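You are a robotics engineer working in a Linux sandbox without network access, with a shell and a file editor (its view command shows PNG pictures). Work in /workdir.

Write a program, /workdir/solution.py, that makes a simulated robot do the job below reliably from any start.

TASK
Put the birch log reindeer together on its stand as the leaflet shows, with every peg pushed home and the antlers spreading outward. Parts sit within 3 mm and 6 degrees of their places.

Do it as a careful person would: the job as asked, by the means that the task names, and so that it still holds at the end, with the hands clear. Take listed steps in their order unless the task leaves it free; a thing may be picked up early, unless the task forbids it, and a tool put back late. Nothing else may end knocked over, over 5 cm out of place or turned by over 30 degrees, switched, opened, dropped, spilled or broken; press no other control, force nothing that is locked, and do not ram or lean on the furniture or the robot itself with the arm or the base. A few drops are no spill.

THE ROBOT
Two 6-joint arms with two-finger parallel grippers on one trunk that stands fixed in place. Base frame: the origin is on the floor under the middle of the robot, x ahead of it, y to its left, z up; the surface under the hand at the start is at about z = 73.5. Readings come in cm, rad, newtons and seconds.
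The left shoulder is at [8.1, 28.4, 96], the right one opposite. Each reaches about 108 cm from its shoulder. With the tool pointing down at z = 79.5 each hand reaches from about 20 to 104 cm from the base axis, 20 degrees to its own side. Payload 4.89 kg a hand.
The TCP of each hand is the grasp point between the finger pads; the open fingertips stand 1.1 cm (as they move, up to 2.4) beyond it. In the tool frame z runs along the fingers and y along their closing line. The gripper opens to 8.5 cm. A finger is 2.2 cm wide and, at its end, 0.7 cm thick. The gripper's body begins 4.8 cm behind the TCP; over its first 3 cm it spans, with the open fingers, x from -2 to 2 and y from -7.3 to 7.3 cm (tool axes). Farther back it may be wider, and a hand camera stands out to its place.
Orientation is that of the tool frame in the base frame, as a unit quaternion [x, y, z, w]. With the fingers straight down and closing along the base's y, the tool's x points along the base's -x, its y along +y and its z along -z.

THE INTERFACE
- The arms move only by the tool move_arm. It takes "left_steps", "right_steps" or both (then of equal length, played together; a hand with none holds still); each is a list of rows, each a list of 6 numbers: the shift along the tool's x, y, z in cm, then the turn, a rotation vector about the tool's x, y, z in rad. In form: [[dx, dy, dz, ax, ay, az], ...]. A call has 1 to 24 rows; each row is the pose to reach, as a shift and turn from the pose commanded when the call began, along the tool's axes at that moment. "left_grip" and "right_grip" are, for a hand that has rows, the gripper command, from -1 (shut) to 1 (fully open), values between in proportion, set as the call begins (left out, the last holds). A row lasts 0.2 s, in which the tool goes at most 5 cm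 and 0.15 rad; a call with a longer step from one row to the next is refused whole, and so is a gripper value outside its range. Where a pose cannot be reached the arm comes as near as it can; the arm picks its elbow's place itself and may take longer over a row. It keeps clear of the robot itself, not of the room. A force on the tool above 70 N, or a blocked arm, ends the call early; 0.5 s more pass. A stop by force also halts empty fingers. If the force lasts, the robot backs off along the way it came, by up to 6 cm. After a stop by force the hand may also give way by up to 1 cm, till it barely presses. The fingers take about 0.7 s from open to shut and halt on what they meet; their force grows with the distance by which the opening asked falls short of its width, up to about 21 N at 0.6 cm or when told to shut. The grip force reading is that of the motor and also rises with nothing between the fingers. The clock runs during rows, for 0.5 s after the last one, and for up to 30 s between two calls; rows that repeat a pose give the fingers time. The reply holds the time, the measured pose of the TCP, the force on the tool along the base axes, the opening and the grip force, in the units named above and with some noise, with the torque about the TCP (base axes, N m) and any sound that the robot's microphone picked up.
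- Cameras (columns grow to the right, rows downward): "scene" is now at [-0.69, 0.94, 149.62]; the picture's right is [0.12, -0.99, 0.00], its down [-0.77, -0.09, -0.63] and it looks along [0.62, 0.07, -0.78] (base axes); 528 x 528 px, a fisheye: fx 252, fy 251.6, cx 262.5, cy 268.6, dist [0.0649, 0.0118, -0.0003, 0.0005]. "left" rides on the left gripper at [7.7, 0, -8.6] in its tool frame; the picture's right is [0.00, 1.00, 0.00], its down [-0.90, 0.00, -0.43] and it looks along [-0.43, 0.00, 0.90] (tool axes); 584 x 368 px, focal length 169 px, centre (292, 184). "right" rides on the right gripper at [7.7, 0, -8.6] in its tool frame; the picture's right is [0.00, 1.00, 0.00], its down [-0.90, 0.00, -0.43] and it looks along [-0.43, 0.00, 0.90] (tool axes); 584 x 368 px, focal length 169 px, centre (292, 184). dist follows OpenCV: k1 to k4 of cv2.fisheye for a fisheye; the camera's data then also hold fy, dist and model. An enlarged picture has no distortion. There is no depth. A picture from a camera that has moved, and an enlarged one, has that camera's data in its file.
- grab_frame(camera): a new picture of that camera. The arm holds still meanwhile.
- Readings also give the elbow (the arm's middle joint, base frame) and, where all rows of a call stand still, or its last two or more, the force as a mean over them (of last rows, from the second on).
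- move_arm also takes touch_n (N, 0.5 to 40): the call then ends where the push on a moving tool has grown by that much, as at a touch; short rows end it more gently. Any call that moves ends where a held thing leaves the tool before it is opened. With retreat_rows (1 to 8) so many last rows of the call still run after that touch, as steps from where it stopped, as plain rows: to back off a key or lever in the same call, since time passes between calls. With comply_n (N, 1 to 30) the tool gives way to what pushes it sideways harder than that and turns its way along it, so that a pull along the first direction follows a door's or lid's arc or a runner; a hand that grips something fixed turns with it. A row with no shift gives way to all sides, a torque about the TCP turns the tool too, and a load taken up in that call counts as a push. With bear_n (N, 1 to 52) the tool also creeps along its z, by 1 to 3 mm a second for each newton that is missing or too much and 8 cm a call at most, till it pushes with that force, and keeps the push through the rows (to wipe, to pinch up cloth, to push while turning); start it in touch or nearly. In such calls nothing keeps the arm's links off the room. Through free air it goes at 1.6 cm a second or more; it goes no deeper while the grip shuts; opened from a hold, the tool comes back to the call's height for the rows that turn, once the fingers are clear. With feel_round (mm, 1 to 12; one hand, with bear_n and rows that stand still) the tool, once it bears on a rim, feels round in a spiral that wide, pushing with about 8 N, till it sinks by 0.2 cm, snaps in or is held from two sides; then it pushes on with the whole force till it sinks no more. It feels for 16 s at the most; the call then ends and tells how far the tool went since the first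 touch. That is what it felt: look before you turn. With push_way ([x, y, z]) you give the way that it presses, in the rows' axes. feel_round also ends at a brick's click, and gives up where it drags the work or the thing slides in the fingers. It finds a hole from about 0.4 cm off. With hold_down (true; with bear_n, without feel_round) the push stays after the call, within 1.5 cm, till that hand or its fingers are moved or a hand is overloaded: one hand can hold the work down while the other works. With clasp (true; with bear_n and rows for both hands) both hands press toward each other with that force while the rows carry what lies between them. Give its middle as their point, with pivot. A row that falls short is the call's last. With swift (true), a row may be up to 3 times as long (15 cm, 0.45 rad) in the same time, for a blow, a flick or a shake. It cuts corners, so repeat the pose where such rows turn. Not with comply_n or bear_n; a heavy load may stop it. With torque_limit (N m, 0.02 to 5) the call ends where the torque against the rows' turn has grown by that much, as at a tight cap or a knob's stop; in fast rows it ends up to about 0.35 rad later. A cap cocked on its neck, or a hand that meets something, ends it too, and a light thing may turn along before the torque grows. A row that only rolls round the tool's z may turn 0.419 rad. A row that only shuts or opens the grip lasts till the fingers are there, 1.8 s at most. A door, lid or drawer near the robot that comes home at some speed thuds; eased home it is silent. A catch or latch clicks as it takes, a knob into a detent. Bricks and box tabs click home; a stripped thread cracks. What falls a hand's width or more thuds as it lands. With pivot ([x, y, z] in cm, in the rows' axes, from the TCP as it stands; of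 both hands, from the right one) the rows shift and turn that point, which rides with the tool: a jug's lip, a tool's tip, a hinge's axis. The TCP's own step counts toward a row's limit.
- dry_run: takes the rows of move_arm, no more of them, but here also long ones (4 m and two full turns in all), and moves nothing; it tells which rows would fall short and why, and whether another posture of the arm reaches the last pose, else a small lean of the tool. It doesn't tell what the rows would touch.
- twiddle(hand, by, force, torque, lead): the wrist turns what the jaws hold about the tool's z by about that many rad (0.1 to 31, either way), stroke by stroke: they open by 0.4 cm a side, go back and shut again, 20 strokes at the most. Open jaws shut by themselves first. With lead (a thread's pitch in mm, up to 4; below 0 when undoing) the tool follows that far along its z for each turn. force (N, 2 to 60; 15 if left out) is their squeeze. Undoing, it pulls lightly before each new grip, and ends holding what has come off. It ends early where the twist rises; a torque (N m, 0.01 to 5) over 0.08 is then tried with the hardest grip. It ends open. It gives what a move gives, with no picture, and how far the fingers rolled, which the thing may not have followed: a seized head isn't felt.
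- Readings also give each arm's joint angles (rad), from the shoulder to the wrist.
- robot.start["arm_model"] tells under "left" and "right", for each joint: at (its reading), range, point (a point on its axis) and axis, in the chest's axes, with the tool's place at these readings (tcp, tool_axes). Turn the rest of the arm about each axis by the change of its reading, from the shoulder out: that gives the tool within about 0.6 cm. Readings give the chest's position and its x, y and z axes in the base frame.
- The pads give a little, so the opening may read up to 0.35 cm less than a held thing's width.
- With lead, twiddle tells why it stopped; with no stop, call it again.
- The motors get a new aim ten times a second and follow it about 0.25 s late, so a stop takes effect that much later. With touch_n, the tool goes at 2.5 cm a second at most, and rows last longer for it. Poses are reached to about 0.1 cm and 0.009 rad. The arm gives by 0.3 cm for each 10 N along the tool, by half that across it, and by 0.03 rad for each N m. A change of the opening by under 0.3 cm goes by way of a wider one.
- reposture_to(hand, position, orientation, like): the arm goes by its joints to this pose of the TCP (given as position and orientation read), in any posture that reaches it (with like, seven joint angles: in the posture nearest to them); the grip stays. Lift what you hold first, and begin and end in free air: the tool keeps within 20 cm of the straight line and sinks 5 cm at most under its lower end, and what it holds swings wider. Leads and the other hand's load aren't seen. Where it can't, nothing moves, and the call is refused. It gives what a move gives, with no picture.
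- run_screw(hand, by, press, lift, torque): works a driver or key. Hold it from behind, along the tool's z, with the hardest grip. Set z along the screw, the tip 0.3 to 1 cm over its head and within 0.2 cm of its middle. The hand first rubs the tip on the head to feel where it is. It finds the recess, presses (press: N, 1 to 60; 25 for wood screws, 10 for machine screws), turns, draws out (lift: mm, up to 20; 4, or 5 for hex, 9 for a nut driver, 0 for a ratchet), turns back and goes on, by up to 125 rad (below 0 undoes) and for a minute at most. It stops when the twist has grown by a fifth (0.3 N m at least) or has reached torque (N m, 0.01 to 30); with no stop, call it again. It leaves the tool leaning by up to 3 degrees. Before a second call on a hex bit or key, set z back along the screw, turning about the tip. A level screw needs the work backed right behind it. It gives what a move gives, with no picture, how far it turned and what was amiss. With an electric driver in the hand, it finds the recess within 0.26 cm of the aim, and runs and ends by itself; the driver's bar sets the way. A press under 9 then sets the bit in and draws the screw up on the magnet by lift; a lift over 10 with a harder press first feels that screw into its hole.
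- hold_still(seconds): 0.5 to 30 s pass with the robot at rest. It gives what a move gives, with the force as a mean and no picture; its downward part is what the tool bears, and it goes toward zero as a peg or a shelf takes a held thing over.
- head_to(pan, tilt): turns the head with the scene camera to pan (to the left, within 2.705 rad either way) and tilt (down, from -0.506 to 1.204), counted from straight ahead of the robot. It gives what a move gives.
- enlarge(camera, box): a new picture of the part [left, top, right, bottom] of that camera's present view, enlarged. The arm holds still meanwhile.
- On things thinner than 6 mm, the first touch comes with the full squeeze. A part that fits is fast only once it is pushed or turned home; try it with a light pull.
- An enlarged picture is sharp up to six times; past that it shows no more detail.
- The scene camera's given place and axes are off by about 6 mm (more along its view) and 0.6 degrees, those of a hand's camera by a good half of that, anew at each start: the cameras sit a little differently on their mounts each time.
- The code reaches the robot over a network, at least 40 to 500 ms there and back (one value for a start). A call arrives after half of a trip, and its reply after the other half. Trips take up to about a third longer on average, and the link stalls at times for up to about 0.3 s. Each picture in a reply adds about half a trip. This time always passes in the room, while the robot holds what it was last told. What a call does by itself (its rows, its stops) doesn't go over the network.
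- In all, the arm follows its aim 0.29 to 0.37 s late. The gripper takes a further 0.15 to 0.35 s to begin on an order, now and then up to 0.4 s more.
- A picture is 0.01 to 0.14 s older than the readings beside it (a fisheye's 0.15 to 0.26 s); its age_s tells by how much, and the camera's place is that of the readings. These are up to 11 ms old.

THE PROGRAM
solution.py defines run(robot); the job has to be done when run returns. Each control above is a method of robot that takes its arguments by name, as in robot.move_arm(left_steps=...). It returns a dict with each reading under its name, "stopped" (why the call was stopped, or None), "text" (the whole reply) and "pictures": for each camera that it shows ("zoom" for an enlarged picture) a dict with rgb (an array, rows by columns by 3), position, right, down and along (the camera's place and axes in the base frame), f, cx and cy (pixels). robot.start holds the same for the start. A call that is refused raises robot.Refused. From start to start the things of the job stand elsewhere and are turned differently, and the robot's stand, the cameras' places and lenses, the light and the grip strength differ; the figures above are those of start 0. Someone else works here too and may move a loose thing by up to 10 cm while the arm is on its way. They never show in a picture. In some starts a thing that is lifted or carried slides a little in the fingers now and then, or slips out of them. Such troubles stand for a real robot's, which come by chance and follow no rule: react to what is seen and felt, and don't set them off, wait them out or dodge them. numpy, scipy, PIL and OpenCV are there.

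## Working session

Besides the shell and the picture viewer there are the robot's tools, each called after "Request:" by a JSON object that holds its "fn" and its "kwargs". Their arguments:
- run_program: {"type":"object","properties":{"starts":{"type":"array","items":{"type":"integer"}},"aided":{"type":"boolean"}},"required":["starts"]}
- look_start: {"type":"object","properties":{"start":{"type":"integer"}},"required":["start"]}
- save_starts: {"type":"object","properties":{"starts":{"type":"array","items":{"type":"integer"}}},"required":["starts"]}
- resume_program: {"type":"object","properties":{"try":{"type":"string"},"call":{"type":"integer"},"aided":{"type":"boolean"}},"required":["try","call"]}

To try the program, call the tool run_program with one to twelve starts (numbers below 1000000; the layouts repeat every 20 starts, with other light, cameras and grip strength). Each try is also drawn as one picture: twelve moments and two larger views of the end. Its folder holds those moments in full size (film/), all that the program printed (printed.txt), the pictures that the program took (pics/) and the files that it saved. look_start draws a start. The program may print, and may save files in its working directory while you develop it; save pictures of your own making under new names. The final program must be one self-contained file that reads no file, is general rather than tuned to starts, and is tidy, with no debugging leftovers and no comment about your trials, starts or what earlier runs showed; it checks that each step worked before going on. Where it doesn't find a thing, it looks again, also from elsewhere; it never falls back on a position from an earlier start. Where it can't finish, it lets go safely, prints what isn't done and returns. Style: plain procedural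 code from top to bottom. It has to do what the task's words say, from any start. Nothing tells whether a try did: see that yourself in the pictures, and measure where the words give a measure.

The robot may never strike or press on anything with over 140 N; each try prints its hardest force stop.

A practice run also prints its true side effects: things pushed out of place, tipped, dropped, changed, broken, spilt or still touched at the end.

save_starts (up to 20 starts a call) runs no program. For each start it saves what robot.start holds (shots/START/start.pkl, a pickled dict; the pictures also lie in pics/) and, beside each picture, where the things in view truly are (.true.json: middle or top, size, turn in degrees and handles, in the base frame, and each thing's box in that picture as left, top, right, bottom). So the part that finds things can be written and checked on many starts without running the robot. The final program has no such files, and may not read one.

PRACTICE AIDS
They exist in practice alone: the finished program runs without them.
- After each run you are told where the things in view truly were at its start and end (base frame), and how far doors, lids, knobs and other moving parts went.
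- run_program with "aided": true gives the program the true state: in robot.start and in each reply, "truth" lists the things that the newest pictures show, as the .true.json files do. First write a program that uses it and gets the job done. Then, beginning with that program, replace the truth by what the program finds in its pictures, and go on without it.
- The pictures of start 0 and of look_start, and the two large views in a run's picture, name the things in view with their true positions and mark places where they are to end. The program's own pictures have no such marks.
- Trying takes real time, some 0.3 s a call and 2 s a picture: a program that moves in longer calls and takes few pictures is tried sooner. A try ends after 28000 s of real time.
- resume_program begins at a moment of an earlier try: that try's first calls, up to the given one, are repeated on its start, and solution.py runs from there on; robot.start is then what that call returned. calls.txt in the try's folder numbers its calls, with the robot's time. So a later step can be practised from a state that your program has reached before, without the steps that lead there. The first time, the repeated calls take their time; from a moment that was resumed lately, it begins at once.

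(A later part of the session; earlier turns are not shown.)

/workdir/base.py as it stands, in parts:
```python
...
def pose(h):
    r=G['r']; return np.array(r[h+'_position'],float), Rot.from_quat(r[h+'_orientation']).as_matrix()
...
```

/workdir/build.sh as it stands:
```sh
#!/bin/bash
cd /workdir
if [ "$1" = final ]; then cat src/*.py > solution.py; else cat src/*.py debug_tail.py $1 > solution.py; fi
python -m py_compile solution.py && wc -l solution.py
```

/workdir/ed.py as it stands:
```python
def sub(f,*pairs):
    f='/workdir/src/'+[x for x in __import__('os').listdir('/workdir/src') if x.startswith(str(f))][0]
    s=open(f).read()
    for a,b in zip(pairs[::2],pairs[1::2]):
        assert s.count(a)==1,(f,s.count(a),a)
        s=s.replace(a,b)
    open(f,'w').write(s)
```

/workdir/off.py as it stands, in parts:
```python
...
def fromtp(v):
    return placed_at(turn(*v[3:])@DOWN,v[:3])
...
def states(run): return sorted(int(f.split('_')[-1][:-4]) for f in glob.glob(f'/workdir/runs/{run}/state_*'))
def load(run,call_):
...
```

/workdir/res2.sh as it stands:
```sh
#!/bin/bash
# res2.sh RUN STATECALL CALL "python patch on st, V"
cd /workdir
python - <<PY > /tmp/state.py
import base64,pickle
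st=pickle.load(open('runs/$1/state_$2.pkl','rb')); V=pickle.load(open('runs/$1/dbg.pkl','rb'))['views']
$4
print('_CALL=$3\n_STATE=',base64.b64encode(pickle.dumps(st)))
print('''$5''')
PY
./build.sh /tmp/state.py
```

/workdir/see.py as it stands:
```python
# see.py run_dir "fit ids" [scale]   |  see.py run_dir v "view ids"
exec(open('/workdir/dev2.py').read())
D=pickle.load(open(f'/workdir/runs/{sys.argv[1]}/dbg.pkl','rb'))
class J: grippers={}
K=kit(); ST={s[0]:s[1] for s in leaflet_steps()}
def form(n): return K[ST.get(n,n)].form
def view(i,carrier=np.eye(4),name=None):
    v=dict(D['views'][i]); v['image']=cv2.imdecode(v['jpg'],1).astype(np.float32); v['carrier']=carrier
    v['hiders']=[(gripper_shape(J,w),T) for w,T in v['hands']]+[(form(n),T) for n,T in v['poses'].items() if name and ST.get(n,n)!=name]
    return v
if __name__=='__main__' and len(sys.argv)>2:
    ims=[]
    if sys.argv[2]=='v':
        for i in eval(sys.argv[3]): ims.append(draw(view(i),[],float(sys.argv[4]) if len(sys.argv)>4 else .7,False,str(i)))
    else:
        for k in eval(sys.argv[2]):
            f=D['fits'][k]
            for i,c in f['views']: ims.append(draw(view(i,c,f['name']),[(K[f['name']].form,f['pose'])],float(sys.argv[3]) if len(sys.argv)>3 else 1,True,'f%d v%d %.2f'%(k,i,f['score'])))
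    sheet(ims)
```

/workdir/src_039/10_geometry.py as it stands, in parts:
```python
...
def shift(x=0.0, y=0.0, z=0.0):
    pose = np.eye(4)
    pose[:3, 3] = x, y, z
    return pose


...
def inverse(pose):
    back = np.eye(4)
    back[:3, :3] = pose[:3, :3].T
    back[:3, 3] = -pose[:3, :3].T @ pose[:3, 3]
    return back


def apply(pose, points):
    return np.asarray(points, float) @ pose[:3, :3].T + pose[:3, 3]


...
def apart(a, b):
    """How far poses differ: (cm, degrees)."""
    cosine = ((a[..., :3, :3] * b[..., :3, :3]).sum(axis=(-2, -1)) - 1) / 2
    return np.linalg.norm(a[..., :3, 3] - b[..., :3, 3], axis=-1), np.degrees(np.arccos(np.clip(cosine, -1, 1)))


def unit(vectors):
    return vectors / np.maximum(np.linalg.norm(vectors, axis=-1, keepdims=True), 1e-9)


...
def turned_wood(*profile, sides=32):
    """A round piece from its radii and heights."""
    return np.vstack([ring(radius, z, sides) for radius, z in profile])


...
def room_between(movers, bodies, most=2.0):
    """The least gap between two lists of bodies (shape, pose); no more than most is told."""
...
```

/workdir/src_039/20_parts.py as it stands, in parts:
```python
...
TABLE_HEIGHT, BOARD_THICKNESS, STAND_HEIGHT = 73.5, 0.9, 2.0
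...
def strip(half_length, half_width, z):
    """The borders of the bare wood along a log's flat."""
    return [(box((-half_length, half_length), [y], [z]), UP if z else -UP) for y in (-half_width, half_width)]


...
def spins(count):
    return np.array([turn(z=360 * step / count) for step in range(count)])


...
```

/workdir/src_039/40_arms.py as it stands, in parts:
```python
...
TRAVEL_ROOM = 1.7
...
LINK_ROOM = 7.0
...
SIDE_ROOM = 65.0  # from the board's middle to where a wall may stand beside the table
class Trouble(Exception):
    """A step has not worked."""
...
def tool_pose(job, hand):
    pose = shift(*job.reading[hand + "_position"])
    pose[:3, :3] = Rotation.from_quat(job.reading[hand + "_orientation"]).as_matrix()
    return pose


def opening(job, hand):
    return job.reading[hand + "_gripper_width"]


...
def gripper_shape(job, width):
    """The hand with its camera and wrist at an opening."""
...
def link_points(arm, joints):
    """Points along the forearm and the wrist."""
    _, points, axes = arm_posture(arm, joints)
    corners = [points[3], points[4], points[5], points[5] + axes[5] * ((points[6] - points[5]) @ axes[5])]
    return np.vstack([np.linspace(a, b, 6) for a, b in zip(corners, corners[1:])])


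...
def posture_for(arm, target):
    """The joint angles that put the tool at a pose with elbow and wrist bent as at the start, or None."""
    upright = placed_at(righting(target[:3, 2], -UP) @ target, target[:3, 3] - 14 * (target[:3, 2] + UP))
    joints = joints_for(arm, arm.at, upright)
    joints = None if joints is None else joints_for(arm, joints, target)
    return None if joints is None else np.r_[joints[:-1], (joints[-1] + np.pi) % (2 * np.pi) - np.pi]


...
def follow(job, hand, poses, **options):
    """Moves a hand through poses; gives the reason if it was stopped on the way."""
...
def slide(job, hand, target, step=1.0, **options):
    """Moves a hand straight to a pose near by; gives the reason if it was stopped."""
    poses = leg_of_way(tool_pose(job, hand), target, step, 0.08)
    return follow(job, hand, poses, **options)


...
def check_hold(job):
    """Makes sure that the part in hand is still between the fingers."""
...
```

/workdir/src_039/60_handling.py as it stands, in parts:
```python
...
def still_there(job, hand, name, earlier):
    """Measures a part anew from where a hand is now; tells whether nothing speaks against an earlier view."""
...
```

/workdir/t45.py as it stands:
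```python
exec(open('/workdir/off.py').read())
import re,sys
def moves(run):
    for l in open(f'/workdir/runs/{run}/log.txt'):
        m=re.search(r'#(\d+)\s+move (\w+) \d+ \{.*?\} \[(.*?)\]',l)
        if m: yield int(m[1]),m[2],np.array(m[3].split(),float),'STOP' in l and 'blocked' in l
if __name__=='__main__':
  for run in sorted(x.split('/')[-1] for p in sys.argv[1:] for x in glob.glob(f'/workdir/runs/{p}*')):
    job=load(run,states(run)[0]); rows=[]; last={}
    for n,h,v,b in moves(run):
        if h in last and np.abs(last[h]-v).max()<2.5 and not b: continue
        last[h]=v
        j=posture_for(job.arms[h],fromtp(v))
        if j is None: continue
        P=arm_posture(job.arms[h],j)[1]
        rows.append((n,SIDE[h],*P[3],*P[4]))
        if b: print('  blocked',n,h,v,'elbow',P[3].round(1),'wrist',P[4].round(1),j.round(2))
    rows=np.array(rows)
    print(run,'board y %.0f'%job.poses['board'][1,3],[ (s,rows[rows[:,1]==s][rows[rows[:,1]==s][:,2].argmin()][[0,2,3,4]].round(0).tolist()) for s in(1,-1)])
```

```bash
cd /workdir; grep '#134 \|#162 \|#131 ' runs/040_start71/log.txt | cut -c1-260; grep 'board' runs/040_start71/log.txt | head; python see.py 040_start71 v "[35,37,38,50]" 1
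```

```text
 142.9   170 #131    move right 12 {} [ 54.51 -21.22  81.64  21.79  25.52 -88.95] F [-0.7, 0.1, 0.5] w 3.78  
 142.9   170 #131 plan leg 1 right w1.60 open 3.8 lean 30 60 cost 12.6
 142.9   170 #131 pick leg 1
 146.8   174 #134    move right 8 {'touch_n': 5} [ 54.34 -19.32  78.27  21.01  25.65 -89.08] F [-0.1, 0.6, 1.3] w 3.78 STOP stopped in row 7 (right hand): the force on the tool changed by as much as was asked; the commanded pose now lies on the row's line, as 
 184.7   215 #162    move right 8 {'touch_n': 5} [ 54.51 -19.21  78.28  21.74  24.44 -88.48] F [0.7, -0.2, 0.9] w 3.78 STOP stopped in row 7 (right hand): the force on the tool changed by as much as was asked; the commanded pose now lies on the row's line, as 
   9.8    10 #9    fit1 board [0] 0.50 [ 47.38  -5.35  74.4   -0.     0.   -90.31] d [ 0.23 -0.52 -0.    0.    0.    0.06]
  79.2    76 #73    fit15 board [13, 14] 0.82 [ 47.54  -5.03  74.39  -0.     0.   -90.04] d [ 0.06  0.19 -0.   -0.    0.   -0.05]
  79.2    79 #74    fit17 board [15] 0.84 [ 48.42  -5.02  73.18   0.15   0.3  -89.7 ] d [ 0.88  0.01 -1.22  0.29  0.1   0.34]
```

View /workdir/pics/a.png

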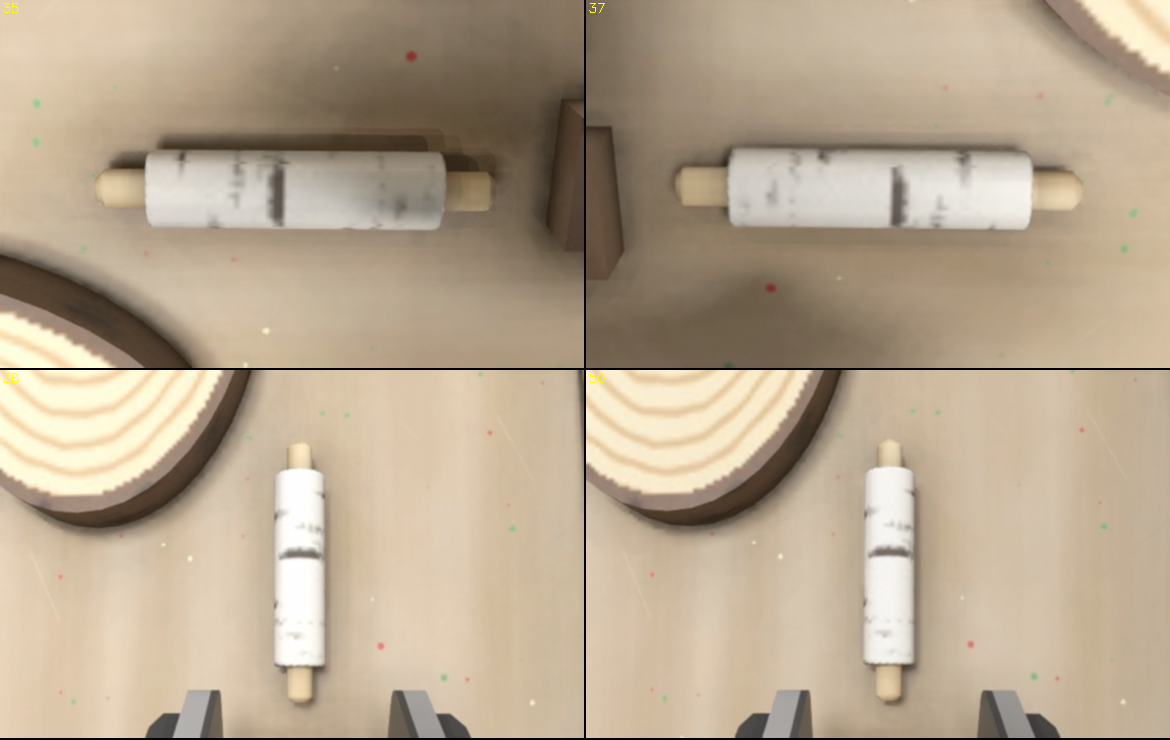

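```bash
cd /workdir; cat runs/040_start61/printed.txt | cut -c1-200; ./dr 040_start61 | head -60; ./fl 040_start61 1150 1190 | head -70
```

```text
Setback: the leg 4 has left the fingers.
Setback: the leg 4 is nowhere to be seen.
Setback: the leg 4 is nowhere to be seen.
Setback: the right hand did not get to its place: stopped in row 7 (right hand): the held thing left the tool; the commanded pose is now the measured one.
Setback: the neck has left the fingers.
Setback: the head has moved.
Setback: the second antler has left the fingers.
Setback: the right hand did not get to its place: stopped in row 16 (right hand): the arm was blocked (hand on something outside); the commanded pose is now the measured one.
Setback: the right hand did not get to its place: stopped in row 15 (right hand): the arm was blocked (hand on something outside); the commanded pose is now the measured one.
Setback: the right hand did not get to its place: stopped in row 16 (right hand): the arm was blocked (hand on something outside); the commanded pose is now the measured one.
Setback: the right hand did not get to its place: stopped in row 16 (right hand): the arm was blocked (hand on something outside); the commanded pose is now the measured one.
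Setback: the right hand did not get to its place: stopped in row 16 (right hand): the arm was blocked (hand on something outside); the commanded pose is now the measured one.
Setback: the right hand did not get to its place: stopped in row 16 (right hand): the arm was blocked (hand on something outside); the commanded pose is now the measured one.
Setback: the right hand did not get to its place: stopped in row 16 (right hand): the arm was blocked (hand on something outside); the commanded pose is now the measured one.
Stopping: the work does not get any further.
Not done: second antler, nose.
== 040_start61
605 #368 !! close_in_on the leg 4 is nowhere to be seen
918 #530 !! close_in_on the leg 4 is nowhere to be seen
1068 #610 !! look_down_on the right hand did not get to its place: stopped in row 7 (right hand): the held thing left the tool; th
1100 #630 depth leg 4 0.73 [[6.0, 179.7], [0.0, 5.3]] base 30
1101 #631 FOUND leg 4 [32.05 -34.37 75.19] off 0.1 tilt 90/90
1105 #631 turn_over leg 4
1167 #660 depth leg 4 0.75 [[0.0, 6.7], [0.0, 6.9]] base 29
1169 #661 FOUND leg 4 [34.08 18.01 75.16] off 0.1 tilt 90/90
1446 #824 depth neck 0.73 [[0.0, 0.6], [0.1, 0.9]] base 28
1446 #824 FOUND neck [28.42 -29.37 76.61] off 0.0 tilt 0/0
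1470 #842 depth neck 0.71 [[0.1, 1.7], [0.0, 0.7]] base 29
1470 #842 FOUND neck [28.4 -29.35 76.64] off 0.1 tilt 0/0
1648 #938 !! pick the head has moved
1853 #1037 FORCED DROP second antler 6 19
2161 #1157 depth second antler 0.37 [[2.6, 141.6], [1.4, 7.3]] base 42
2222 #1183 !! look_down_on the right hand did not get to its place: stopped in row 16 (right hand): the arm was blocked (hand on s
2241 #1191 !! look_down_on the right hand did not get to its place: stopped in row 15 (right hand): the arm was blocked (hand on s
2263 #1199 !! look_down_on the right hand did not get to its place: stopped in row 16 (right hand): the arm was blocked (hand on s
2284 #1207 !! look_down_on the right hand did not get to its place: stopped in row 16 (right hand): the arm was blocked (hand on s
2305 #1215 !! look_down_on the right hand did not get to its place: stopped in row 16 (right hand): the arm was blocked (hand on s
2324 #1223 !! look_down_on the right hand did not get to its place: stopped in row 16 (right hand): the arm was blocked (hand on s
2343 #1231 !! look_down_on the right hand did not get to its place: stopped in row 16 (right hand): the arm was blocked (hand on s
2358 #1237 end
#1151 move right 11 {} [72.62 -47.79 94.62 -11.53 -28.41 -43.86] w 0.02 
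#1153 fit233 antler [445] 0.39 [80.16 -55. 73.85 121.74 -19.92 100.] d [0.33 0.37 -1.12 0 0 0.]
#1153 look_down_on right second antler
#1155 move right 6 {} [82.79 -51.72 84.43 -23.64 -23.38 -87.75] w 0.02 
#1157 fit234 antler [446] 0.56 [78.85 -54.49 74.78 -26.76 30.91 -65.] d [-3.97 1.61 0.1 0 0 0.]
#1157 fit235 antler [445, 446] 0.35 [79.26 -53.69 75.86 -25.41 31.03 -58.33] d [-0.9 1.3 2. 112.33 -56.58 63.84]
#1157 fit236 antler [445, 446] 0.37 [79.28 -53.69 75.88 -24.9 31.9 -57.82] d [0.02 0 0.02 0.92 0.51 0.14]
#1157 depth second antler 0.37 [[2.6, 141.6], [1.4, 7.3]] base 42
#1157 look_down_on right
#1159 move right 20 {} [34.9 -13.13 99.71 -1.14 -4.58 -89.55] w 0.02 
#1160 move right 3 {} [32.71 -11.01 100.46 0 -0.13 -89.84] w 0.02 
#1160 seek_with second antler right
#1163 rec none second antler 448 [35.15 -22.79 74.41]
#1164 rec none second antler 449 [41.54 0.81 76.41]
#1164 look_down_on right
#1166 move right 6 {} [50.51 -10.92 100.58 -0.13 -0.13 -89.84] w 0.02 
#1166 seek_with second antler right
#1169 fit237 antler [451] 0.34 [57.98 -18.87 77.51 -95.25 -105.57 -58.53] d [2.44 1.92 3.1 0 0 0.]
#1170 rec none second antler 452 [69.55 -32.78 74.41]
#1172 move right 12 {} [45.83 -40.06 108.88 0.23 0 -0.34] w 0.02 
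#1172 look_down_on left
#1174 move left 7 {} [33.73 30.04 100.5 -0.11 0.34 0.11] w 5.56 
#1174 seek_with second antler left
#1177 rec none second antler 454 [42.34 -1.99 76.41]
#1178 fit238 antler [455] 0.48 [80.94 -55.73 75.69 -55.46 -102.16 7.12] d [3.78 -2.16 1.27 0 0 0.]
#1179 rec none second antler 456 [34.33 31.61 74.41]
#1181 move left 6 {} [45.89 39.99 108.67 0.34 -0.11 0.11] w 5.56 
#1181 look_down_on right second antler
#1183 move right 18 {} [77.31 -45.46 97.21 -25.05 -0.66 -98.63] w 0.02 STOP 16 the arm was blocked (
#1183 !! look_down_on the right hand did not get to its place: stopped in row 16 (right hand): the arm was blocked (hand on something outside); the co
#1183 recover
#1183 withdraw
#1185 move right 13 {} [45.92 -40.04 109.01 0 -0.11 0.] w 0.02 
#1185 follow_stand
#1186 fit239 stand [457] 0.80 [42.53 0.03 76.36 0 0 -90.13] d [0 0.04 0 0 0 -0.11]
#1186 seek_with second antler scene
#1188 fit240 antler [459] 0.33 [38.08 -0.95 76.76 86.74 -62.63 77.87] d [-4.67 -0.17 0.35 0 0 0.]
#1189 rec none second antler 460 [54.73 41.62 74.41]
#1189 close_in_on second antler
#1189 look_down_on right second antler
```

View /workdir/runs/040_start61/film.png

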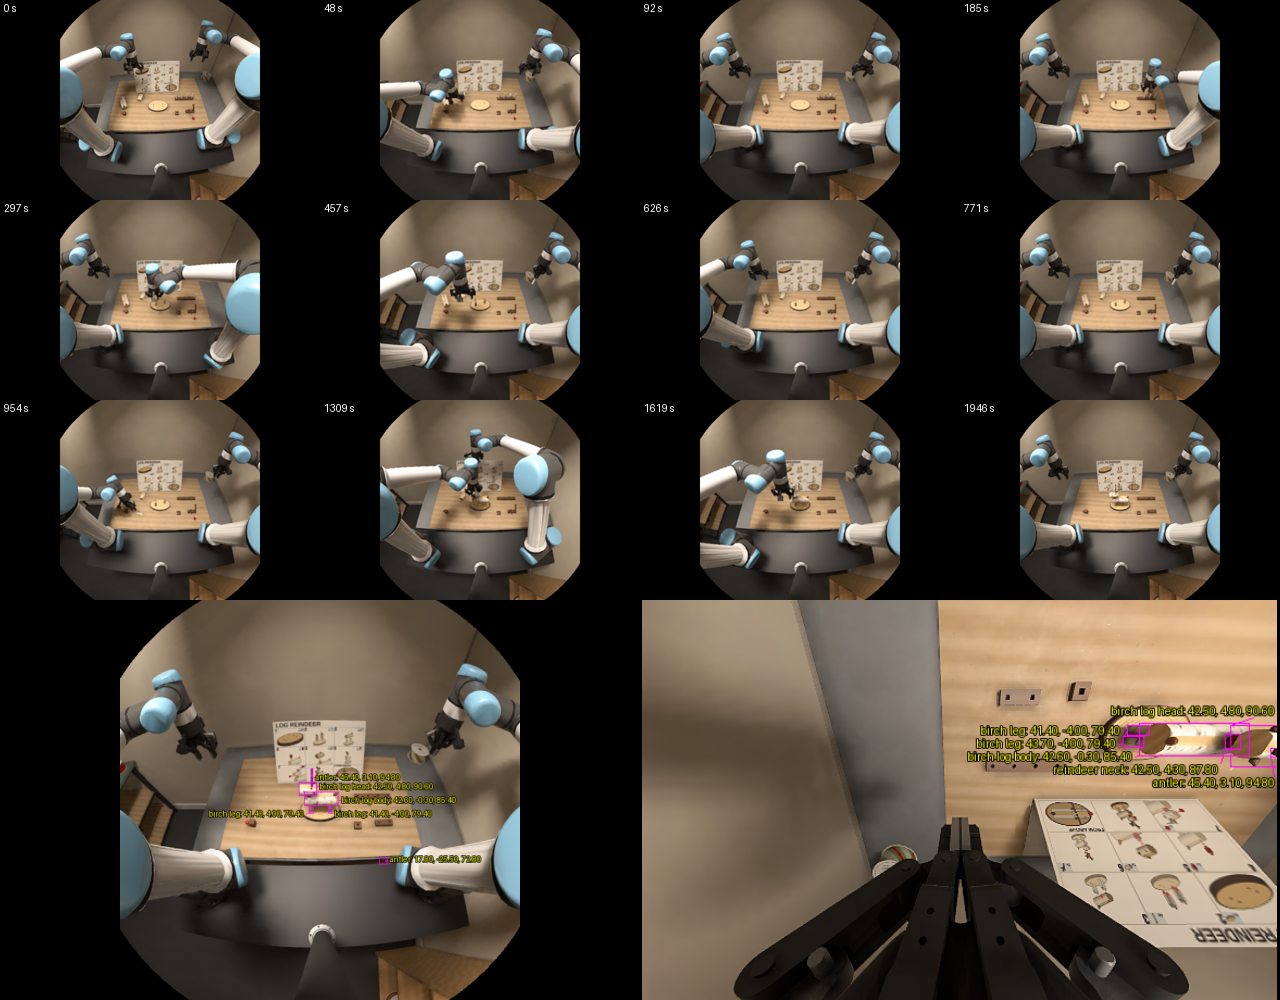

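```bash
cd /workdir; grep -n "leg 4 has left" runs/040_start61/log.txt | head -2; ./fl 040_start61 180 215 | head -50;  ./fl 040_start61 604 614; grep -h -B3 "has left the fingers" runs/03[3-5]*/log.txt runs/02[4-9]*/log.txt | grep "move\|left the" | sed 's/  */ /g' | cut -c1-190 | tail -70
```

```text
240: 321.6   301 #206   !! pick the leg 4 has left the fingers
#181 move right 17 {'touch_n': 6.0} [41.36 3.98 82.74 -0.34 0 -1.03] w 1.6 STOP 17 the force on the tool
#184 fit47 leg [45, 46] 0.72 [41.39 3.95 76.34 -0.08 -0.04 -90.64] d [-0.02 -0.02 -0.01 0.15 -0.12 0.44]
#184 let_go
#185 move right 1 {'right_grip': -0.24705882352941178} [41.37 3.98 82.74 -0.34 -0.11 -1.03] w 3.16 
#186 move right 9 {'touch_n': 5} [41.37 4.07 88.25 -0.34 -0.11 -1.03] w 3.16 
#189 fit48 leg [47, 48] 0.72 [41.4 3.98 76.37 0.34 0.09 -90.42] d [0 -0.01 0 0.27 -0.16 -0.4]
#189 sits leg 3 True [0.01 0 0 0.16 0.27 -0.4] plan [0.01 0 0 0.16 0.27 -0.4]
#189 close_in_on leg 4
#191 move left 11 {} [46.01 39.93 108.97 -0.11 0 0.11] w 8.52 
#191 look_down_on right leg 4
#193 move right 13 {} [50.66 -32.71 89.93 0.34 0 -0.92] w 3.16 
#195 fit49 leg [49] 0.68 [49.55 -32.5 75.96 0.09 -0.15 -90.06] d [0 -0.01 0 -0.04 -0.15 -0.08]
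#195 mount leg 4
#196 move right 1 {'right_grip': -0.10588235294117643} [50.64 -32.66 89.92 0.23 0 -0.92] w 3.78 
#198 move right 2 {} [49.42 -32.38 86.89 -0.11 -0.11 -0.] w 3.78 
#198 plan leg 4 right w1.60 open 3.8 lean 0 0 cost 0.0
#198 pick leg 4
#200 fit50 leg [49, 50] 0.65 [49.54 -32.51 75.96 0.05 -0.15 -90.69] d [-0.01 -0.01 -0.01 -0.02 0.02 -0.63]
#200 fit51 leg [49, 50] 0.65 [49.54 -32.51 75.96 0.06 -0.14 -90.58] d [-0.01 -0.01 -0.01 -0.02 0.02 -0.52]
#200 fit52 leg [50] 0.69 [49.53 -32.52 75.96 0.05 -0.15 -90.69] d [-0.01 -0.01 0 0 0 -0.]
#201 move right 8 {'touch_n': 5} [49.63 -32.5 82.21 -0.11 -0.11 -0.46] w 3.78 
#203 fit53 leg [49, 51] 0.70 [49.55 -32.5 75.92 0.01 -0.01 -90.79] d [0.01 0.01 -0.04 0.06 0.11 -0.1]
#203 fit54 leg [51] 0.77 [49.54 -32.51 75.92 0.01 -0.01 -90.77] d [-0.01 -0.01 0 0 0 0.02]
#204 move right 1 {'right_grip': -1.0} [49.63 -32.5 82.22 -0.11 -0.11 -0.8] w 1.61 
#205 move right 8 {'touch_n': 10} [49.64 -32.58 84.52 -0.11 -0.11 -0.8] w 0.78 
#206 move right 4 {'touch_n': 10} [49.57 -32.52 86.9 -0.11 -0.11 -0.8] w 0.78 
#206 !! pick the leg 4 has left the fingers
#206 recover
#206 withdraw
#208 move right 8 {} [45.98 -39.84 108.99 0.11 0.11 0.11] w 0.78 
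#208 follow_stand
#209 fit55 stand [52] 0.82 [42.54 0.02 76.36 0 0 -90.04] d [0 0.04 0 0 0 -0.02]
#209 seek_with leg 4 scene
#211 rec none leg 4 54 [48.34 10.82 74.41]
#212 rec none leg 4 55 [36.74 10.01 74.41]
#213 rec none leg 4 56 [50.33 26.02 74.41]
#214 rec none leg 4 57 [52.75 -13.58 74.41]
#214 seek_with body scene
#604 rec none leg 4 273 [49.14 11.22 74.41]
#605 rec none leg 4 274 [35.53 26.41 74.41]
#606 rec none leg 4 275 [44.34 16.81 74.41]
#608 move left 5 {} [45.95 39.68 109.02 -0.11 -0.11 -0.11] w 8.52 
#608 look_down_on right
#610 move right 7 {} [34.02 -30.41 100.51 -0.23 -0.34 0.11] w 0.03 STOP 7 the held thing left t
#610 !! look_down_on the right hand did not get to its place: stopped in row 7 (right hand): the held thing left the tool; the commanded pose is now t
#610 recover
#610 withdraw
#612 move right 6 {} [46.1 -39.99 109.01 0 -0.11 0.23] w 0.03 
#612 follow_stand
#613 fit93 stand [276] 0.82 [42.54 0.02 76.36 0 0 -90.04] d [-0.01 0.04 0 0 0 -0.02]
#613 seek_with leg 4 scene
 314.1 342 #288 move left 18 {} [46.46 31.17 87.81 0.12 -0.58 17.83] F [0.4, 0.7, -0.1] w 0.02 STOP stopped in row 11 (left hand): the held thing left the tool; the commanded pose is now the
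 314.1 342 #288 !! carry_to the body has left the fingers
 149.1 244 #98 move right 4 {'right_grip': np.float64(-0.3411764705882353)} [48.86 -1.04 85.69 0.11 -0.34 0. ] F [0.5, -0.1, -0.6] w 2.73 
 150.7 246 #99 move right 1 {'right_grip': -1.0} [48.88 -1.07 85.7 0.23 -0.34 0. ] F [0.6, 0.0, 0.7] w 0.0 
 150.7 246 #99 !! carry_to the leg 1 has left the fingers
 334.2 539 #251 move left 5 {'left_grip': np.float64(0.5529411764705883)} [ 38.67 9.06 88.48 -0.84 0.24 -59.23] F [-0.1, -1.0, 0.9] w 6.55 
 335.9 540 #252 move left 1 {'left_grip': -1.0} [ 38.67 9.07 88.45 -0.84 0.12 -59.08] F [0.1, 0.7, -0.3] w 0.0 
 335.9 540 #252 !! carry_to the body has left the fingers
 465.3 805 #341 move right 5 {'right_grip': np.float64(-0.17647058823529416)} [ 29.64 -12.96 92.91 0.35 0. -22.48] F [-0.3, -0.7, -0.1] w 3.57 
 466.6 807 #342 move right 1 {'right_grip': -1.0} [ 29.64 -12.95 92.9 0.35 0. -22.6 ] F [1.0, 0.0, -0.3] w 0.01 
 466.6 807 #342 !! carry_to the neck has left the fingers
 578.9 1035 #411 move left 5 {'left_grip': np.float64(0.22352941176470598)} [ 52.38 20.32 94.88 0.25 -0.25 -88.87] F [0.3, -0.4, -0.7] w 5.17 ['heard: thud']
 580.6 1036 #412 move left 1 {'left_grip': -1.0} [ 52.39 20.35 94.88 0.13 -0.13 -88.87] F [-0.8, 0.1, 0.1] w 0.0 
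 580.6 1036 #412 !! carry_to the head has left the fingers
 804.2 1590 #549 move left 5 {'left_grip': np.float64(-0.2941176470588235)} [ 47.47 17.69 91.94 0.25 -0.25 -90.08] F [0.5, 0.0, 0.3] w 2.99 ['heard: thud']
 805.7 1591 #550 move left 1 {'left_grip': -1.0} [ 47.48 17.69 91.85 0.51 -0.25 -90.08] F [-0.3, -0.3, -0.8] w 0.0 
 805.7 1591 #550 !! carry_to the nose has left the fingers
 325.0 513 #246 move left 5 {'left_grip': np.float64(0.5529411764705883)} [ 49.96 30.91 88.27 -0.23 -0.12 -40.71] F [0.6, 0.1, 0.9] w 6.65 
 326.7 514 #247 move left 1 {'left_grip': -1.0} [ 49.97 30.92 88.27 -0.23 -0.12 -40.71] F [0.2, 0.6, -0.4] w 0.0 
 326.7 514 #247 !! carry_to the body has left the fingers
 457.8 777 #336 move left 5 {'left_grip': np.float64(-0.17647058823529416)} [ 48.99 5.83 93. 0.51 -0.38 -87.24] F [0.6, 0.1, 1.0] w 3.51 ['heard: thud']
 459.4 778 #337 move left 1 {'left_grip': -1.0} [ 48.99 5.83 93. 0.51 -0.38 -87.24] F [1.1, -0.1, -0.1] w 0.0 
 459.4 778 #337 !! carry_to the neck has left the fingers
 424.7 687 #263 move left 1 {} [42.94 -5.26 90.25 0.13 0.89 89.35] F [-0.8, 1.1, 11.9] w 0.0 STOP stopped in row 1 (left hand): the held thing left the tool; the commanded pose is now the me
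 424.7 687 #263 !! push_home the body has left the fingers
 468.1 744 #316 move left 5 {'left_grip': np.float64(-0.17647058823529416)} [ 47.53 9.12 92.85 0.8 1.15 -13.55] F [-0.4, -1.2, 0.0] w 3.51 ['heard: thud']
 469.8 746 #317 move left 1 {'left_grip': -1.0} [ 47.54 9.12 92.85 0.8 1.15 -13.55] F [0.6, 1.5, 0.3] w 0.02 
 469.8 746 #317 !! carry_to the neck has left the fingers
 504.3 821 #314 move left 5 {'left_grip': np.float64(0.22352941176470598)} [42.58 14.45 94.9 1.15 -0.51 91.46] F [0.0, 0.0, 0.3] w 5.24 ['heard: thud']
 506.2 824 #315 move left 1 {'left_grip': -1.0} [42.58 14.46 94.91 1.15 -0.51 91.46] F [-0.4, 0.4, 0.2] w 0.0 
 506.2 824 #315 !! carry_to the head has left the fingers
 631.7 1078 #383 move right 4 {'right_grip': np.float64(-0.5764705882352942)} [44.39 13.05 99.21 1.03 0.57 1.26] F [0.5, 0.5, 0.6] w 1.8 ['heard: thud']
 633.1 1079 #384 move right 1 {'right_grip': -1.0} [44.4 13.05 99.21 1.03 0.57 1.15] F [-0.5, -0.3, 0.4] w 0.0 
 633.1 1079 #384 !! carry_to the first antler has left the fingers
 176.4 288 #138 move right 5 {'right_grip': np.float64(-0.3411764705882353)} [49.02 -9.96 85.56 0.34 0.69 0. ] F [0.6, 0.0, -0.7] w 2.87 
 178.0 289 #139 move right 1 {'right_grip': -1.0} [49.03 -9.96 85.54 0.34 0.69 0. ] F [-0.3, 0.2, -1.0] w 0.01 
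 178.0 289 #139 !! carry_to the leg 2 has left the fingers
 384.5 624 #290 move left 5 {'left_grip': np.float64(0.5529411764705883)} [ 47.2 -3.73 88.3 0.5 0.25 -81.89] F [-0.3, -1.0, -0.9] w 6.7 ['heard: thud']
 386.4 626 #291 move left 1 {'left_grip': -1.0} [ 47.2 -3.71 88.25 0.5 0.13 -81.89] F [0.1, 0.0, -1.0] w 0.0 
 386.4 626 #291 !! carry_to the body has left the fingers
 590.5 1039 #419 move left 5 {'left_grip': np.float64(0.22352941176470598)} [ 46.33 8.72 94.77 0.24 -0.12 -49.39] F [0.5, 0.7, -0.2] w 5.3 
 592.0 1040 #420 move left 1 {'left_grip': -1.0} [ 46.37 8.73 94.79 0. -0.12 -49.39] F [0.0, -0.4, 0.3] w 0.01 
 592.0 1040 #420 !! carry_to the head has left the fingers
 838.8 1808 #561 move left 4 {'left_grip': np.float64(-0.2941176470588235)} [ 47.24 8.08 91.92 0. 0. -89.35] F [-0.3, -0.3, -0.2] w 3.05 ['heard: thud']
 840.3 1810 #562 move left 1 {'left_grip': -1.0} [ 47.25 8.1 91.93 0.13 -0.13 -89.35] F [0.5, 0.8, 0.3] w 0.0 
 840.3 1810 #562 !! carry_to the nose has left the fingers
 147.4 243 #95 move right 4 {'touch_n': 10} [ 49.34 -17.51 86.78 -0.34 -0.46 -0.46] F [-0.2, 0.3, -0.4] w 1.62 
 150.5 247 #97 move right 8 {} [43.85 3.67 85.61 -0.23 0. -0. ] F [0.0, 0.2, 0.0] w 0.0 STOP stopped in row 8 (right hand): the held thing left the tool; the commanded pose is now the measur
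 150.5 247 #97 !! carry_to the leg 1 has left the fingers
 208.7 306 #133 move right 5 {'right_grip': np.float64(-0.3411764705882353)} [43.78 5.02 85.72 -0.11 0.23 0.11] F [0.1, 0.4, -0.3] w 2.85 
 210.2 309 #134 move right 1 {'right_grip': -1.0} [43.77 5.01 85.7 -0. 0.23 0.11] F [-0.7, -0.5, -0.4] w 0.0 
 210.2 309 #134 !! carry_to the leg 2 has left the fingers
 399.1 592 #247 move right 5 {'right_grip': np.float64(-0.3411764705882353)} [41.71 5.02 95.79 -0.11 0. 0.34] F [0.1, -0.1, -0.1] w 2.85 ['heard: thud']
 400.7 593 #248 move right 1 {'right_grip': -1.0} [41.74 5. 95.8 0.11 0. 0.34] F [-0.1, 0.7, 0.9] w 0.0 
 400.7 593 #248 !! carry_to the leg 4 has left the fingers
 634.8 1033 #381 move right 5 {'right_grip': np.float64(-0.17647058823529416)} [42.5 14.25 92.85 0.34 -0.23 0.34] F [0.9, 0.1, -0.2] w 3.54 
 636.4 1036 #382 move right 1 {'right_grip': -1.0} [42.5 14.24 92.84 0.34 -0.23 0.34] F [0.6, -0.1, 0.8] w 0.01 
 636.4 1036 #382 !! carry_to the neck has left the fingers
 782.1 1409 #454 move left 5 {'left_grip': np.float64(0.22352941176470598)} [44.67 21.43 94.88 0.57 -0.46 12.17] F [-0.8, -0.5, 0.7] w 5.28 ['heard: thud']
 783.9 1411 #455 move left 1 {'left_grip': -1.0} [44.67 21.41 94.89 0.34 -0.34 12.17] F [-0.5, 0.1, -0.2] w 0.01 
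 783.9 1411 #455 !! carry_to the head has left the fingers
1043.8 1984 #600 move left 5 {'left_grip': np.float64(-0.2941176470588235)} [ 35.87 44.54 92.01 -1.27 -0.76 -90.4 ] F [0.7, -0.4, 0.3] w 3.03 
1045.4 1985 #601 move left 1 {'left_grip': -1.0} [ 35.87 44.55 92.01 -1.27 -0.89 -90.4 ] F [-0.2, -0.1, -1.4] w 0.0 
1045.4 1985 #601 !! carry_to the nose has left the fingers
 139.9 225 #100 move right 5 {'right_grip': np.float64(-0.3411764705882353)} [48.79 -1.07 85.53 0.11 0.11 0.11] F [0.2, 1.0, 0.0] w 2.82 
 141.3 226 #101 move right 1 {'right_grip': -1.0} [48.79 -1.07 85.52 0.11 0.11 0.11] F [0.4, 1.2, -0.2] w 0.0 
 141.3 226 #101 !! carry_to the leg 1 has left the fingers
 514.7 880 #329 move right 5 {'right_grip': np.float64(-0.17647058823529416)} [47.6 -0.81 96.98 0.7 1.62 30.02] F [-0.1, -0.3, -0.7] w 3.52 
 516.3 881 #330 move right 1 {'right_grip': -1.0} [47.58 -0.81 96.99 0.7 1.62 30.16] F [0.3, -0.3, 0.4] w 0.0 
 516.3 881 #330 !! carry_to the neck has left the fingers
```

```bash
cd /workdir; python - <<'E'
__name__='x'
exec(open('/workdir/t45.py').read())
job=load('040_start61',80); B=inverse(job.poses['board'])
for n,h,v,b in moves('040_start61'):
    if b or n in(1151,1155):
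        T=fromtp(v); c=apply(B@T,gripper_shape(job,0)['corners']); j=posture_for(job.arms[h],T); L=apply(B,link_points(job.arms[h],j))
        print(n,b,v,'hand max',c.max(0).round(1),'links',L.max(0).round(1),L[-1].round(1), 'z at far',c[c[:,1].argmax()].round(1))
import sys
for run in sorted(x.split('/')[-1] for p in ['033','034','035'] for x in glob.glob(f'/workdir/runs/{p}*')):
    job=load(run,states(run)[0]); B=inverse(job.poses['board']); c=np.vstack([apply(B@fromtp(v),gripper_shape(job,8.5)['corners']) for n,h,v,b in moves(run)])
    print(run,c.min(0).round(0),c.max(0).round(0))
E
```

```text
1151 False [ 72.62 -47.79  94.62 -11.53 -28.41 -43.86] hand max [50.5 32.7 41.6] links [50.1 21.5 60.8] [39.3 21.5 41.2] z at far [44.1 32.7 25.5]
1155 False [ 82.79 -51.72  84.43 -23.64 -23.38 -87.75] hand max [53.9 44.9 31.4] links [50.7 40.3 49.9] [39.6 40.3 31.2] z at far [41.8 44.9 29.7]
1183 True [ 77.31 -45.46  97.21 -25.05  -0.66 -98.63] hand max [47.7 45.5 45. ] links [50.7 41.5 53.2] [39.5 41.5 45.3] z at far [39.8 45.5 41.8]
1191 True [ 77.37 -45.58  97.43 -24.69  -0.26 -97.19] hand max [47.8 45.5 45.3] links [50.9 41.5 53.2] [39.7 41.5 45.5] z at far [39.9 45.5 42. ]
1199 True [ 77.36 -45.57  97.27 -25.12  -0.79 -97.88] hand max [47.8 45.5 45.1] links [50.7 41.6 53.2] [39.5 41.6 45.3] z at far [39.7 45.5 41.8]
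1207 True [ 77.36 -45.28  97.6  -24.84  -0.65 -97.66] hand max [47.5 45.5 45.4] links [50.5 41.5 53.2] [39.3 41.5 45.7] z at far [39.5 45.5 42.2]
1215 True [ 77.33 -45.52  97.83 -25.05  -0.66 -98.63] hand max [47.8 45.5 45.6] links [50.7 41.6 53.2] [39.5 41.6 45.9] z at far [39.8 45.5 42.4]
1223 True [ 77.5  -45.48  97.73 -25.45  -0.92 -98.67] hand max [47.7 45.7 45.5] links [50.6 41.8 53. ] [39.3 41.8 45.7] z at far [39.7 45.7 42.3]
1231 True [ 77.41 -45.61  97.71 -24.74  -0.39 -97.92] hand max [47.9 45.6 45.5] links [50.9 41.6 53.2] [39.7 41.6 45.8] z at far [40.  45.6 42.3]
033_start101 [-47. -28.   2.] [48. 30. 58.]
033_start102 [-51. -31.   2.] [47. 28. 58.]
033_start103 [-47. -28.   2.] [48. 28. 58.]
033_start104 [-48. -28.   2.] [47. 34. 58.]
033_start105 [-48. -28.   2.] [47. 28. 58.]
033_start106 [-48. -30.   2.] [50. 28. 58.]
033_start107 [-48. -34.   0.] [50. 31. 58.]
033_start108 [-47. -28.   2.] [53. 32. 58.]
033_start109 [-48. -28.   2.] [47. 28. 58.]
033_start110 [-48. -30.   1.] [49. 30. 58.]
033_start111 [-48. -31.   2.] [47. 25. 58.]
033_start112 [-48. -26.   2.] [51. 28. 58.]
034_start107 [-48. -31.   1.] [49. 28. 58.]
034_start109 [-48. -26.   1.] [48. 28. 58.]
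034_start110 [-48. -30.   1.] [49. 30. 58.]
034_start111 [-48. -31.   1.] [47. 25. 58.]
034_start113 [-48. -28.   1.] [47. 26. 58.]
034_start114 [-48. -26.   1.] [48. 27. 58.]
034_start115 [-47. -31.   1.] [48. 28. 58.]
034_start116 [-48. -31.   1.] [47. 28. 58.]
034_start117 [-47. -31.   1.] [49. 30. 58.]
034_start118 [-48. -27.   1.] [48. 28. 58.]
034_start119 [-48. -28.   1.] [48. 28. 58.]
034_start120 [-49. -31.   1.] [49. 28. 61.]
035_start121 [-48. -31.   1.] [47. 27. 58.]
035_start122 [-49. -28.   1.] [49. 30. 58.]
035_start123 [-47. -31.   1.] [48. 28. 58.]
035_start124 [-47. -24.   1.] [48. 31. 58.]
035_start125 [-48. -30.   1.] [53. 28. 58.]
035_start126 [-48. -31.   1.] [48. 28. 58.]
035_start127 [-48. -31.   1.] [49. 28. 58.]
035_start128 [-48. -27.   1.] [47. 28. 58.]
035_start129 [-48. -28.   1.] [47. 28. 58.]
035_start130 [-48. -29.   1.] [49. 28. 58.]
035_start131 [-47. -31.   1.] [48. 28. 58.]
035_start132 [-48. -28.   1.] [48. 28. 58.]
```

```bash
cd /workdir; python - <<'E'
from ed import sub
sub(40,'''SIDE_ROOM = 65.0  # from the board's middle to where a wall may stand beside the table
''','''WORK_ROOM = np.array([[-65, 65], [-67, 43]])  # in the board's frame; walls and furniture may stand beyond it
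''',
'''turned_wood((4.3, -7.8), (4.8, -22), sides=12),''','''turned_wood((5.4, -7.7), (5.4, -22), sides=12),''',
'''def room(job, movers, bodies):
    """The least gap between bodies that move and the others, the table included."""
    lowest = min(apply(pose, form["corners"])[:, 2].min() for form, pose in movers)
    return room_between(movers, bodies, min(TRAVEL_ROOM + 0.3, lowest - TABLE_HEIGHT))
''','''def room_to_walls(job, points):
    if "board" not in job.poses:
        return np.inf
    local = apply(inverse(job.poses["board"]), points)[:, :2]
    return np.minimum(local - WORK_ROOM[:, 0], WORK_ROOM[:, 1] - local).min()


def room(job, movers, bodies):
    """The least gap between bodies that move and the others, the table and the walls included."""
    corners = np.vstack([apply(pose, form["corners"]) for form, pose in movers])
    most = min(TRAVEL_ROOM + 0.3, corners[:, 2].min() - TABLE_HEIGHT, room_to_walls(job, corners))
    return room_between(movers, bodies, most)
''',
'''    if "board" in job.poses:
        gaps.append(SIDE_ROOM - np.abs(apply(inverse(job.poses["board"]), links)[:, 0]).max())
    return min(LINK_ROOM, links[:, 2].min() - TABLE_HEIGHT - 2, *gaps)
''','''    return min(LINK_ROOM, links[:, 2].min() - TABLE_HEIGHT - 2, room_to_walls(job, links), *gaps)
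''',
'''    """Whether an arm can hold its tool at a pose."""
    joints = posture_for(job.arms[hand], pose)
''','''    """Whether an arm can hold its tool at a pose, and has not been stopped on its way to one like it."""
    for barred in job.barred:
        distance, twist = apart(pose @ spins(2), barred)
        if distance.min() < 1.5 and twist.min() < 10:
            return False
    joints = posture_for(job.arms[hand], pose)
''',
'''    """Makes sure that the part in hand is still between the fingers."""
    held = job.held
    if held and opening(job, held.hand) < min(held.width - 0.45, 0.6 * held.width + 0.1) + 0.15 * (held.width < 1):
        job.held = None
        job.fallen.add(held.name)
        raise Trouble(f"the {held.name} has left the fingers")
''','''    """Makes sure that the part in hand is still between the fingers. It may have slid till they hold a thinner end."""
    held = job.held
    width = opening(job, held.hand)
    if width < 0.3:
        job.held = None
        job.fallen.add(held.name)
        raise Trouble(f"the {held.name} has left the fingers")
    if width < held.width - 0.45:
        form, fingers = job.kinds[held.name].form, [(gripper_shape(job, width + 0.3), np.eye(4))]
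        down = unit(tool_pose(job, held.hand)[2, :3] * [-1, 0, -1])
        slid = (shift(*way * down) @ held.pose for way in np.arange(0, 6, 0.2))
        held.pose = next((pose for pose in slid if room_between(fingers, [(form, pose)]) > 0), held.pose)
        held.width = width
''',
'''    stopped = follow(job, hand, poses)
    check_hold(job)
    if stopped or apart(tool_pose(job, hand), poses[-1])[0] > 1.0:
''','''    stopped = follow(job, hand, poses)
    if job.held:
        check_hold(job)
    if stopped or apart(tool_pose(job, hand), poses[-1])[0] > 1.0:
        job.barred.append(poses[-1])
''')
sub(60,'''    if stopped or not still_there(job, hand, name, view):
        slide(job, hand, tool_pose(job, hand) @ shift(z=-5))
''','''    if stopped or not still_there(job, hand, name, view):
        job.barred.append(job.poses[name] @ plan.grasp)
        slide(job, hand, tool_pose(job, hand) @ shift(z=-5))
''')
sub(70,'fallen=set(), shaken=False','fallen=set(), barred=[], shaken=False')
sub(30,'np.arange(-54, 54, cell)','np.arange(-51, 51, cell)')
E
grep -h "move .*w " runs/03[3-5]*/log.txt | head -0
python - <<'E'
import re,glob
# natural events: width changes while holding
for f in sorted(glob.glob('/workdir/runs/0[1-4]*/log.txt')):
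    held=None;w0=None;forced=False
    for l in open(f):
        if ' pick ' in l and '!!' not in l: name=l.split(' pick ')[1].strip(); held=None;forced=False
        if 'FORCED' in l: held=None;forced=True
        m=re.search(r'#(\d+)\s+move (\w+) (\d+) (\{.*?\}).* w ([\d.-]+)',l)
        if not m: continue
        w=float(m[5])
        if 'grip' in m[4]:
            if "-1.0}" in m[4] and w>0.3 and not forced: held=m[2];w0=w;n0=int(m[1])
            elif m[2]==held: held=None
        elif held==m[2] and abs(w-w0)>0.14:
            print(f.split('/')[3],name,'call+%d'%(int(m[1])-n0),m[4],w0,'->',w); w0=w
            if w<0.1: held=None
E
```

```text
022_start2 leg 2 call+2 {'touch_n': 10} 1.62 -> 0.01
022_start2 body call+3 {} 5.35 -> 0.01
023_start28 body call+1 {'touch_n': 10} 5.35 -> 4.59
023_start28 body call+3 {} 4.59 -> 0.01
023_start31 head call+3 {} 3.96 -> 0.0
024_start39 leg 1 call+4 {} 1.62 -> 0.0
031_start44 body call+3 {} 5.35 -> 0.01
031_start47 leg 1 call+4 {} 1.61 -> 0.02
031_start53 head call+3 {} 3.98 -> 0.0
031_start53 first antler call+2 {'touch_n': 10} 0.58 -> 0.23
031_start53 first antler call+3 {'touch_n': 10} 0.23 -> 0.01
032_start55 body call+3 {} 5.34 -> 0.0
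032_start60 head call+3 {} 3.98 -> 0.01
033_start107 leg 2 call+4 {} 1.6 -> 0.01
033_start109 body call+3 {} 5.37 -> 0.02
033_start109 body call+3 {} 5.43 -> 0.0
033_start109 body call+3 {} 5.4 -> 0.01
034_start110 second antler call+4 {} 0.58 -> 0.01
034_start118 leg 3 call+4 {} 1.64 -> 0.0
034_start120 second antler call+4 {} 0.58 -> 0.0
035_start125 neck call+3 {} 2.26 -> 0.0
035_start128 head call+3 {} 3.95 -> 0.0
035_start130 body call+3 {} 5.38 -> 0.02
040_start61 leg 4 call+1 {'touch_n': 10} 1.61 -> 0.78
040_start61 leg 4 call+406 {} 0.78 -> 0.03
040_start61 neck call+3 {} 2.3 -> 0.0
040_start66 leg 1 call+2 {'touch_n': 10} 1.63 -> 0.0
```

```bash
cd /workdir; python - <<'E'
from ed import sub
sub(40,'''    """Makes sure that the part in hand is still between the fingers. It may have slid till they hold a thinner end."""
''','''    """Makes sure that the part in hand has neither left the fingers nor slid till they hold it by a thinner end."""
''','''        held.width = width
''','''        held.width = width
        raise Trouble(f"the {held.name} has slid in the fingers")
''')
E
./res2.sh 040_start61 189 206 "st['poses'].pop('leg 4')" "
_STOP=4
def assemble(job,_f=assemble):
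    job.held=SimpleNamespace(hand=\"right\",name=\"leg 4\",width=1.6,pose=inverse(shift(49.63,-32.5,82.21)@DOWN)@shift(49.55,-32.5,76.0)@turn(z=-90))
    try: check_hold(job)
    except Trouble as e: print(e,job.held); recover(job)
    _f(job)
"
```

```text
2062 solution.py
```

Request:
{"fn": "resume_program", "kwargs": {"try": "040_start61", "call": 206}}

```text
start 61: the program ran to its end; ended at 429 s after 65 calls; force stops 0; side effects: none; picture: runs/041_start61/film.png
truly, at the start (base frame, cm): birch leg middle [49.5, -17.5, 79.0], turned -90.0 degrees; birch leg middle [49.5, -22.5, 79.0], turned -90.0 degrees; birch leg middle [49.5, -27.5, 79.0], turned -90.0 degrees; birch leg middle [49.5, -32.5, 79.0], turned -90.0 degrees; birch log body middle [46.2, 32.3, 77.4], turned -156.0 degrees; reindeer neck middle [28.4, -29.2, 76.6], turned 141.0 degrees; birch log head middle [51.8, 16.6, 76.0], turned -16.0 degrees; antler middle [33.4, -25.5, 78.3], turned 90.0 degrees; antler middle [37.7, -30.5, 78.3], turned -90.0 degrees; leaflet middle [67.9, 0.0, 87.7], turned -90.0 degrees; reindeer project board middle [49.3, 0.0, 75.6], turned -90.0 degrees; oval log stand middle [42.5, 0.0, 75.4], turned -90.0 degrees
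truly, at the end (base frame, cm): birch leg middle [43.7, 4.0, 79.4], turned -89.0 degrees; birch leg middle [43.7, -4.0, 79.4], turned -89.0 degrees; birch leg middle [41.4, 4.0, 79.4], turned -90.0 degrees; birch leg middle [41.4, -4.0, 79.4], turned -80.0 degrees; birch log body middle [46.2, 32.3, 77.4], turned -156.0 degrees; reindeer neck middle [28.4, -29.2, 76.6], turned 141.0 degrees; birch log head middle [51.8, 16.6, 76.0], turned -16.0 degrees; antler middle [33.4, -25.5, 78.3], turned 90.0 degrees; antler middle [37.7, -30.5, 78.3], turned -90.0 degrees; oval log stand middle [42.5, 0.0, 75.4], turned -90.0 degrees; reindeer project board middle [49.3, 0.0, 75.6], turned -90.0 degrees; leaflet middle [67.9, 0.0, 87.7], turned -90.0 degrees
the leg 4 has slid in the fingers namespace(hand='right', name='leg 4', width=0.81, pose=array([[-0.  , -1.  , -0.  ,  0.08],
       [-1.  ,  0.  ,  0.  ,  0.  ],
       [ 0.  ,  0.  , -1.  ,  8.61],
       [ 0.  ,  0.  ,  0.  ,  1.  ]]))
stop
```

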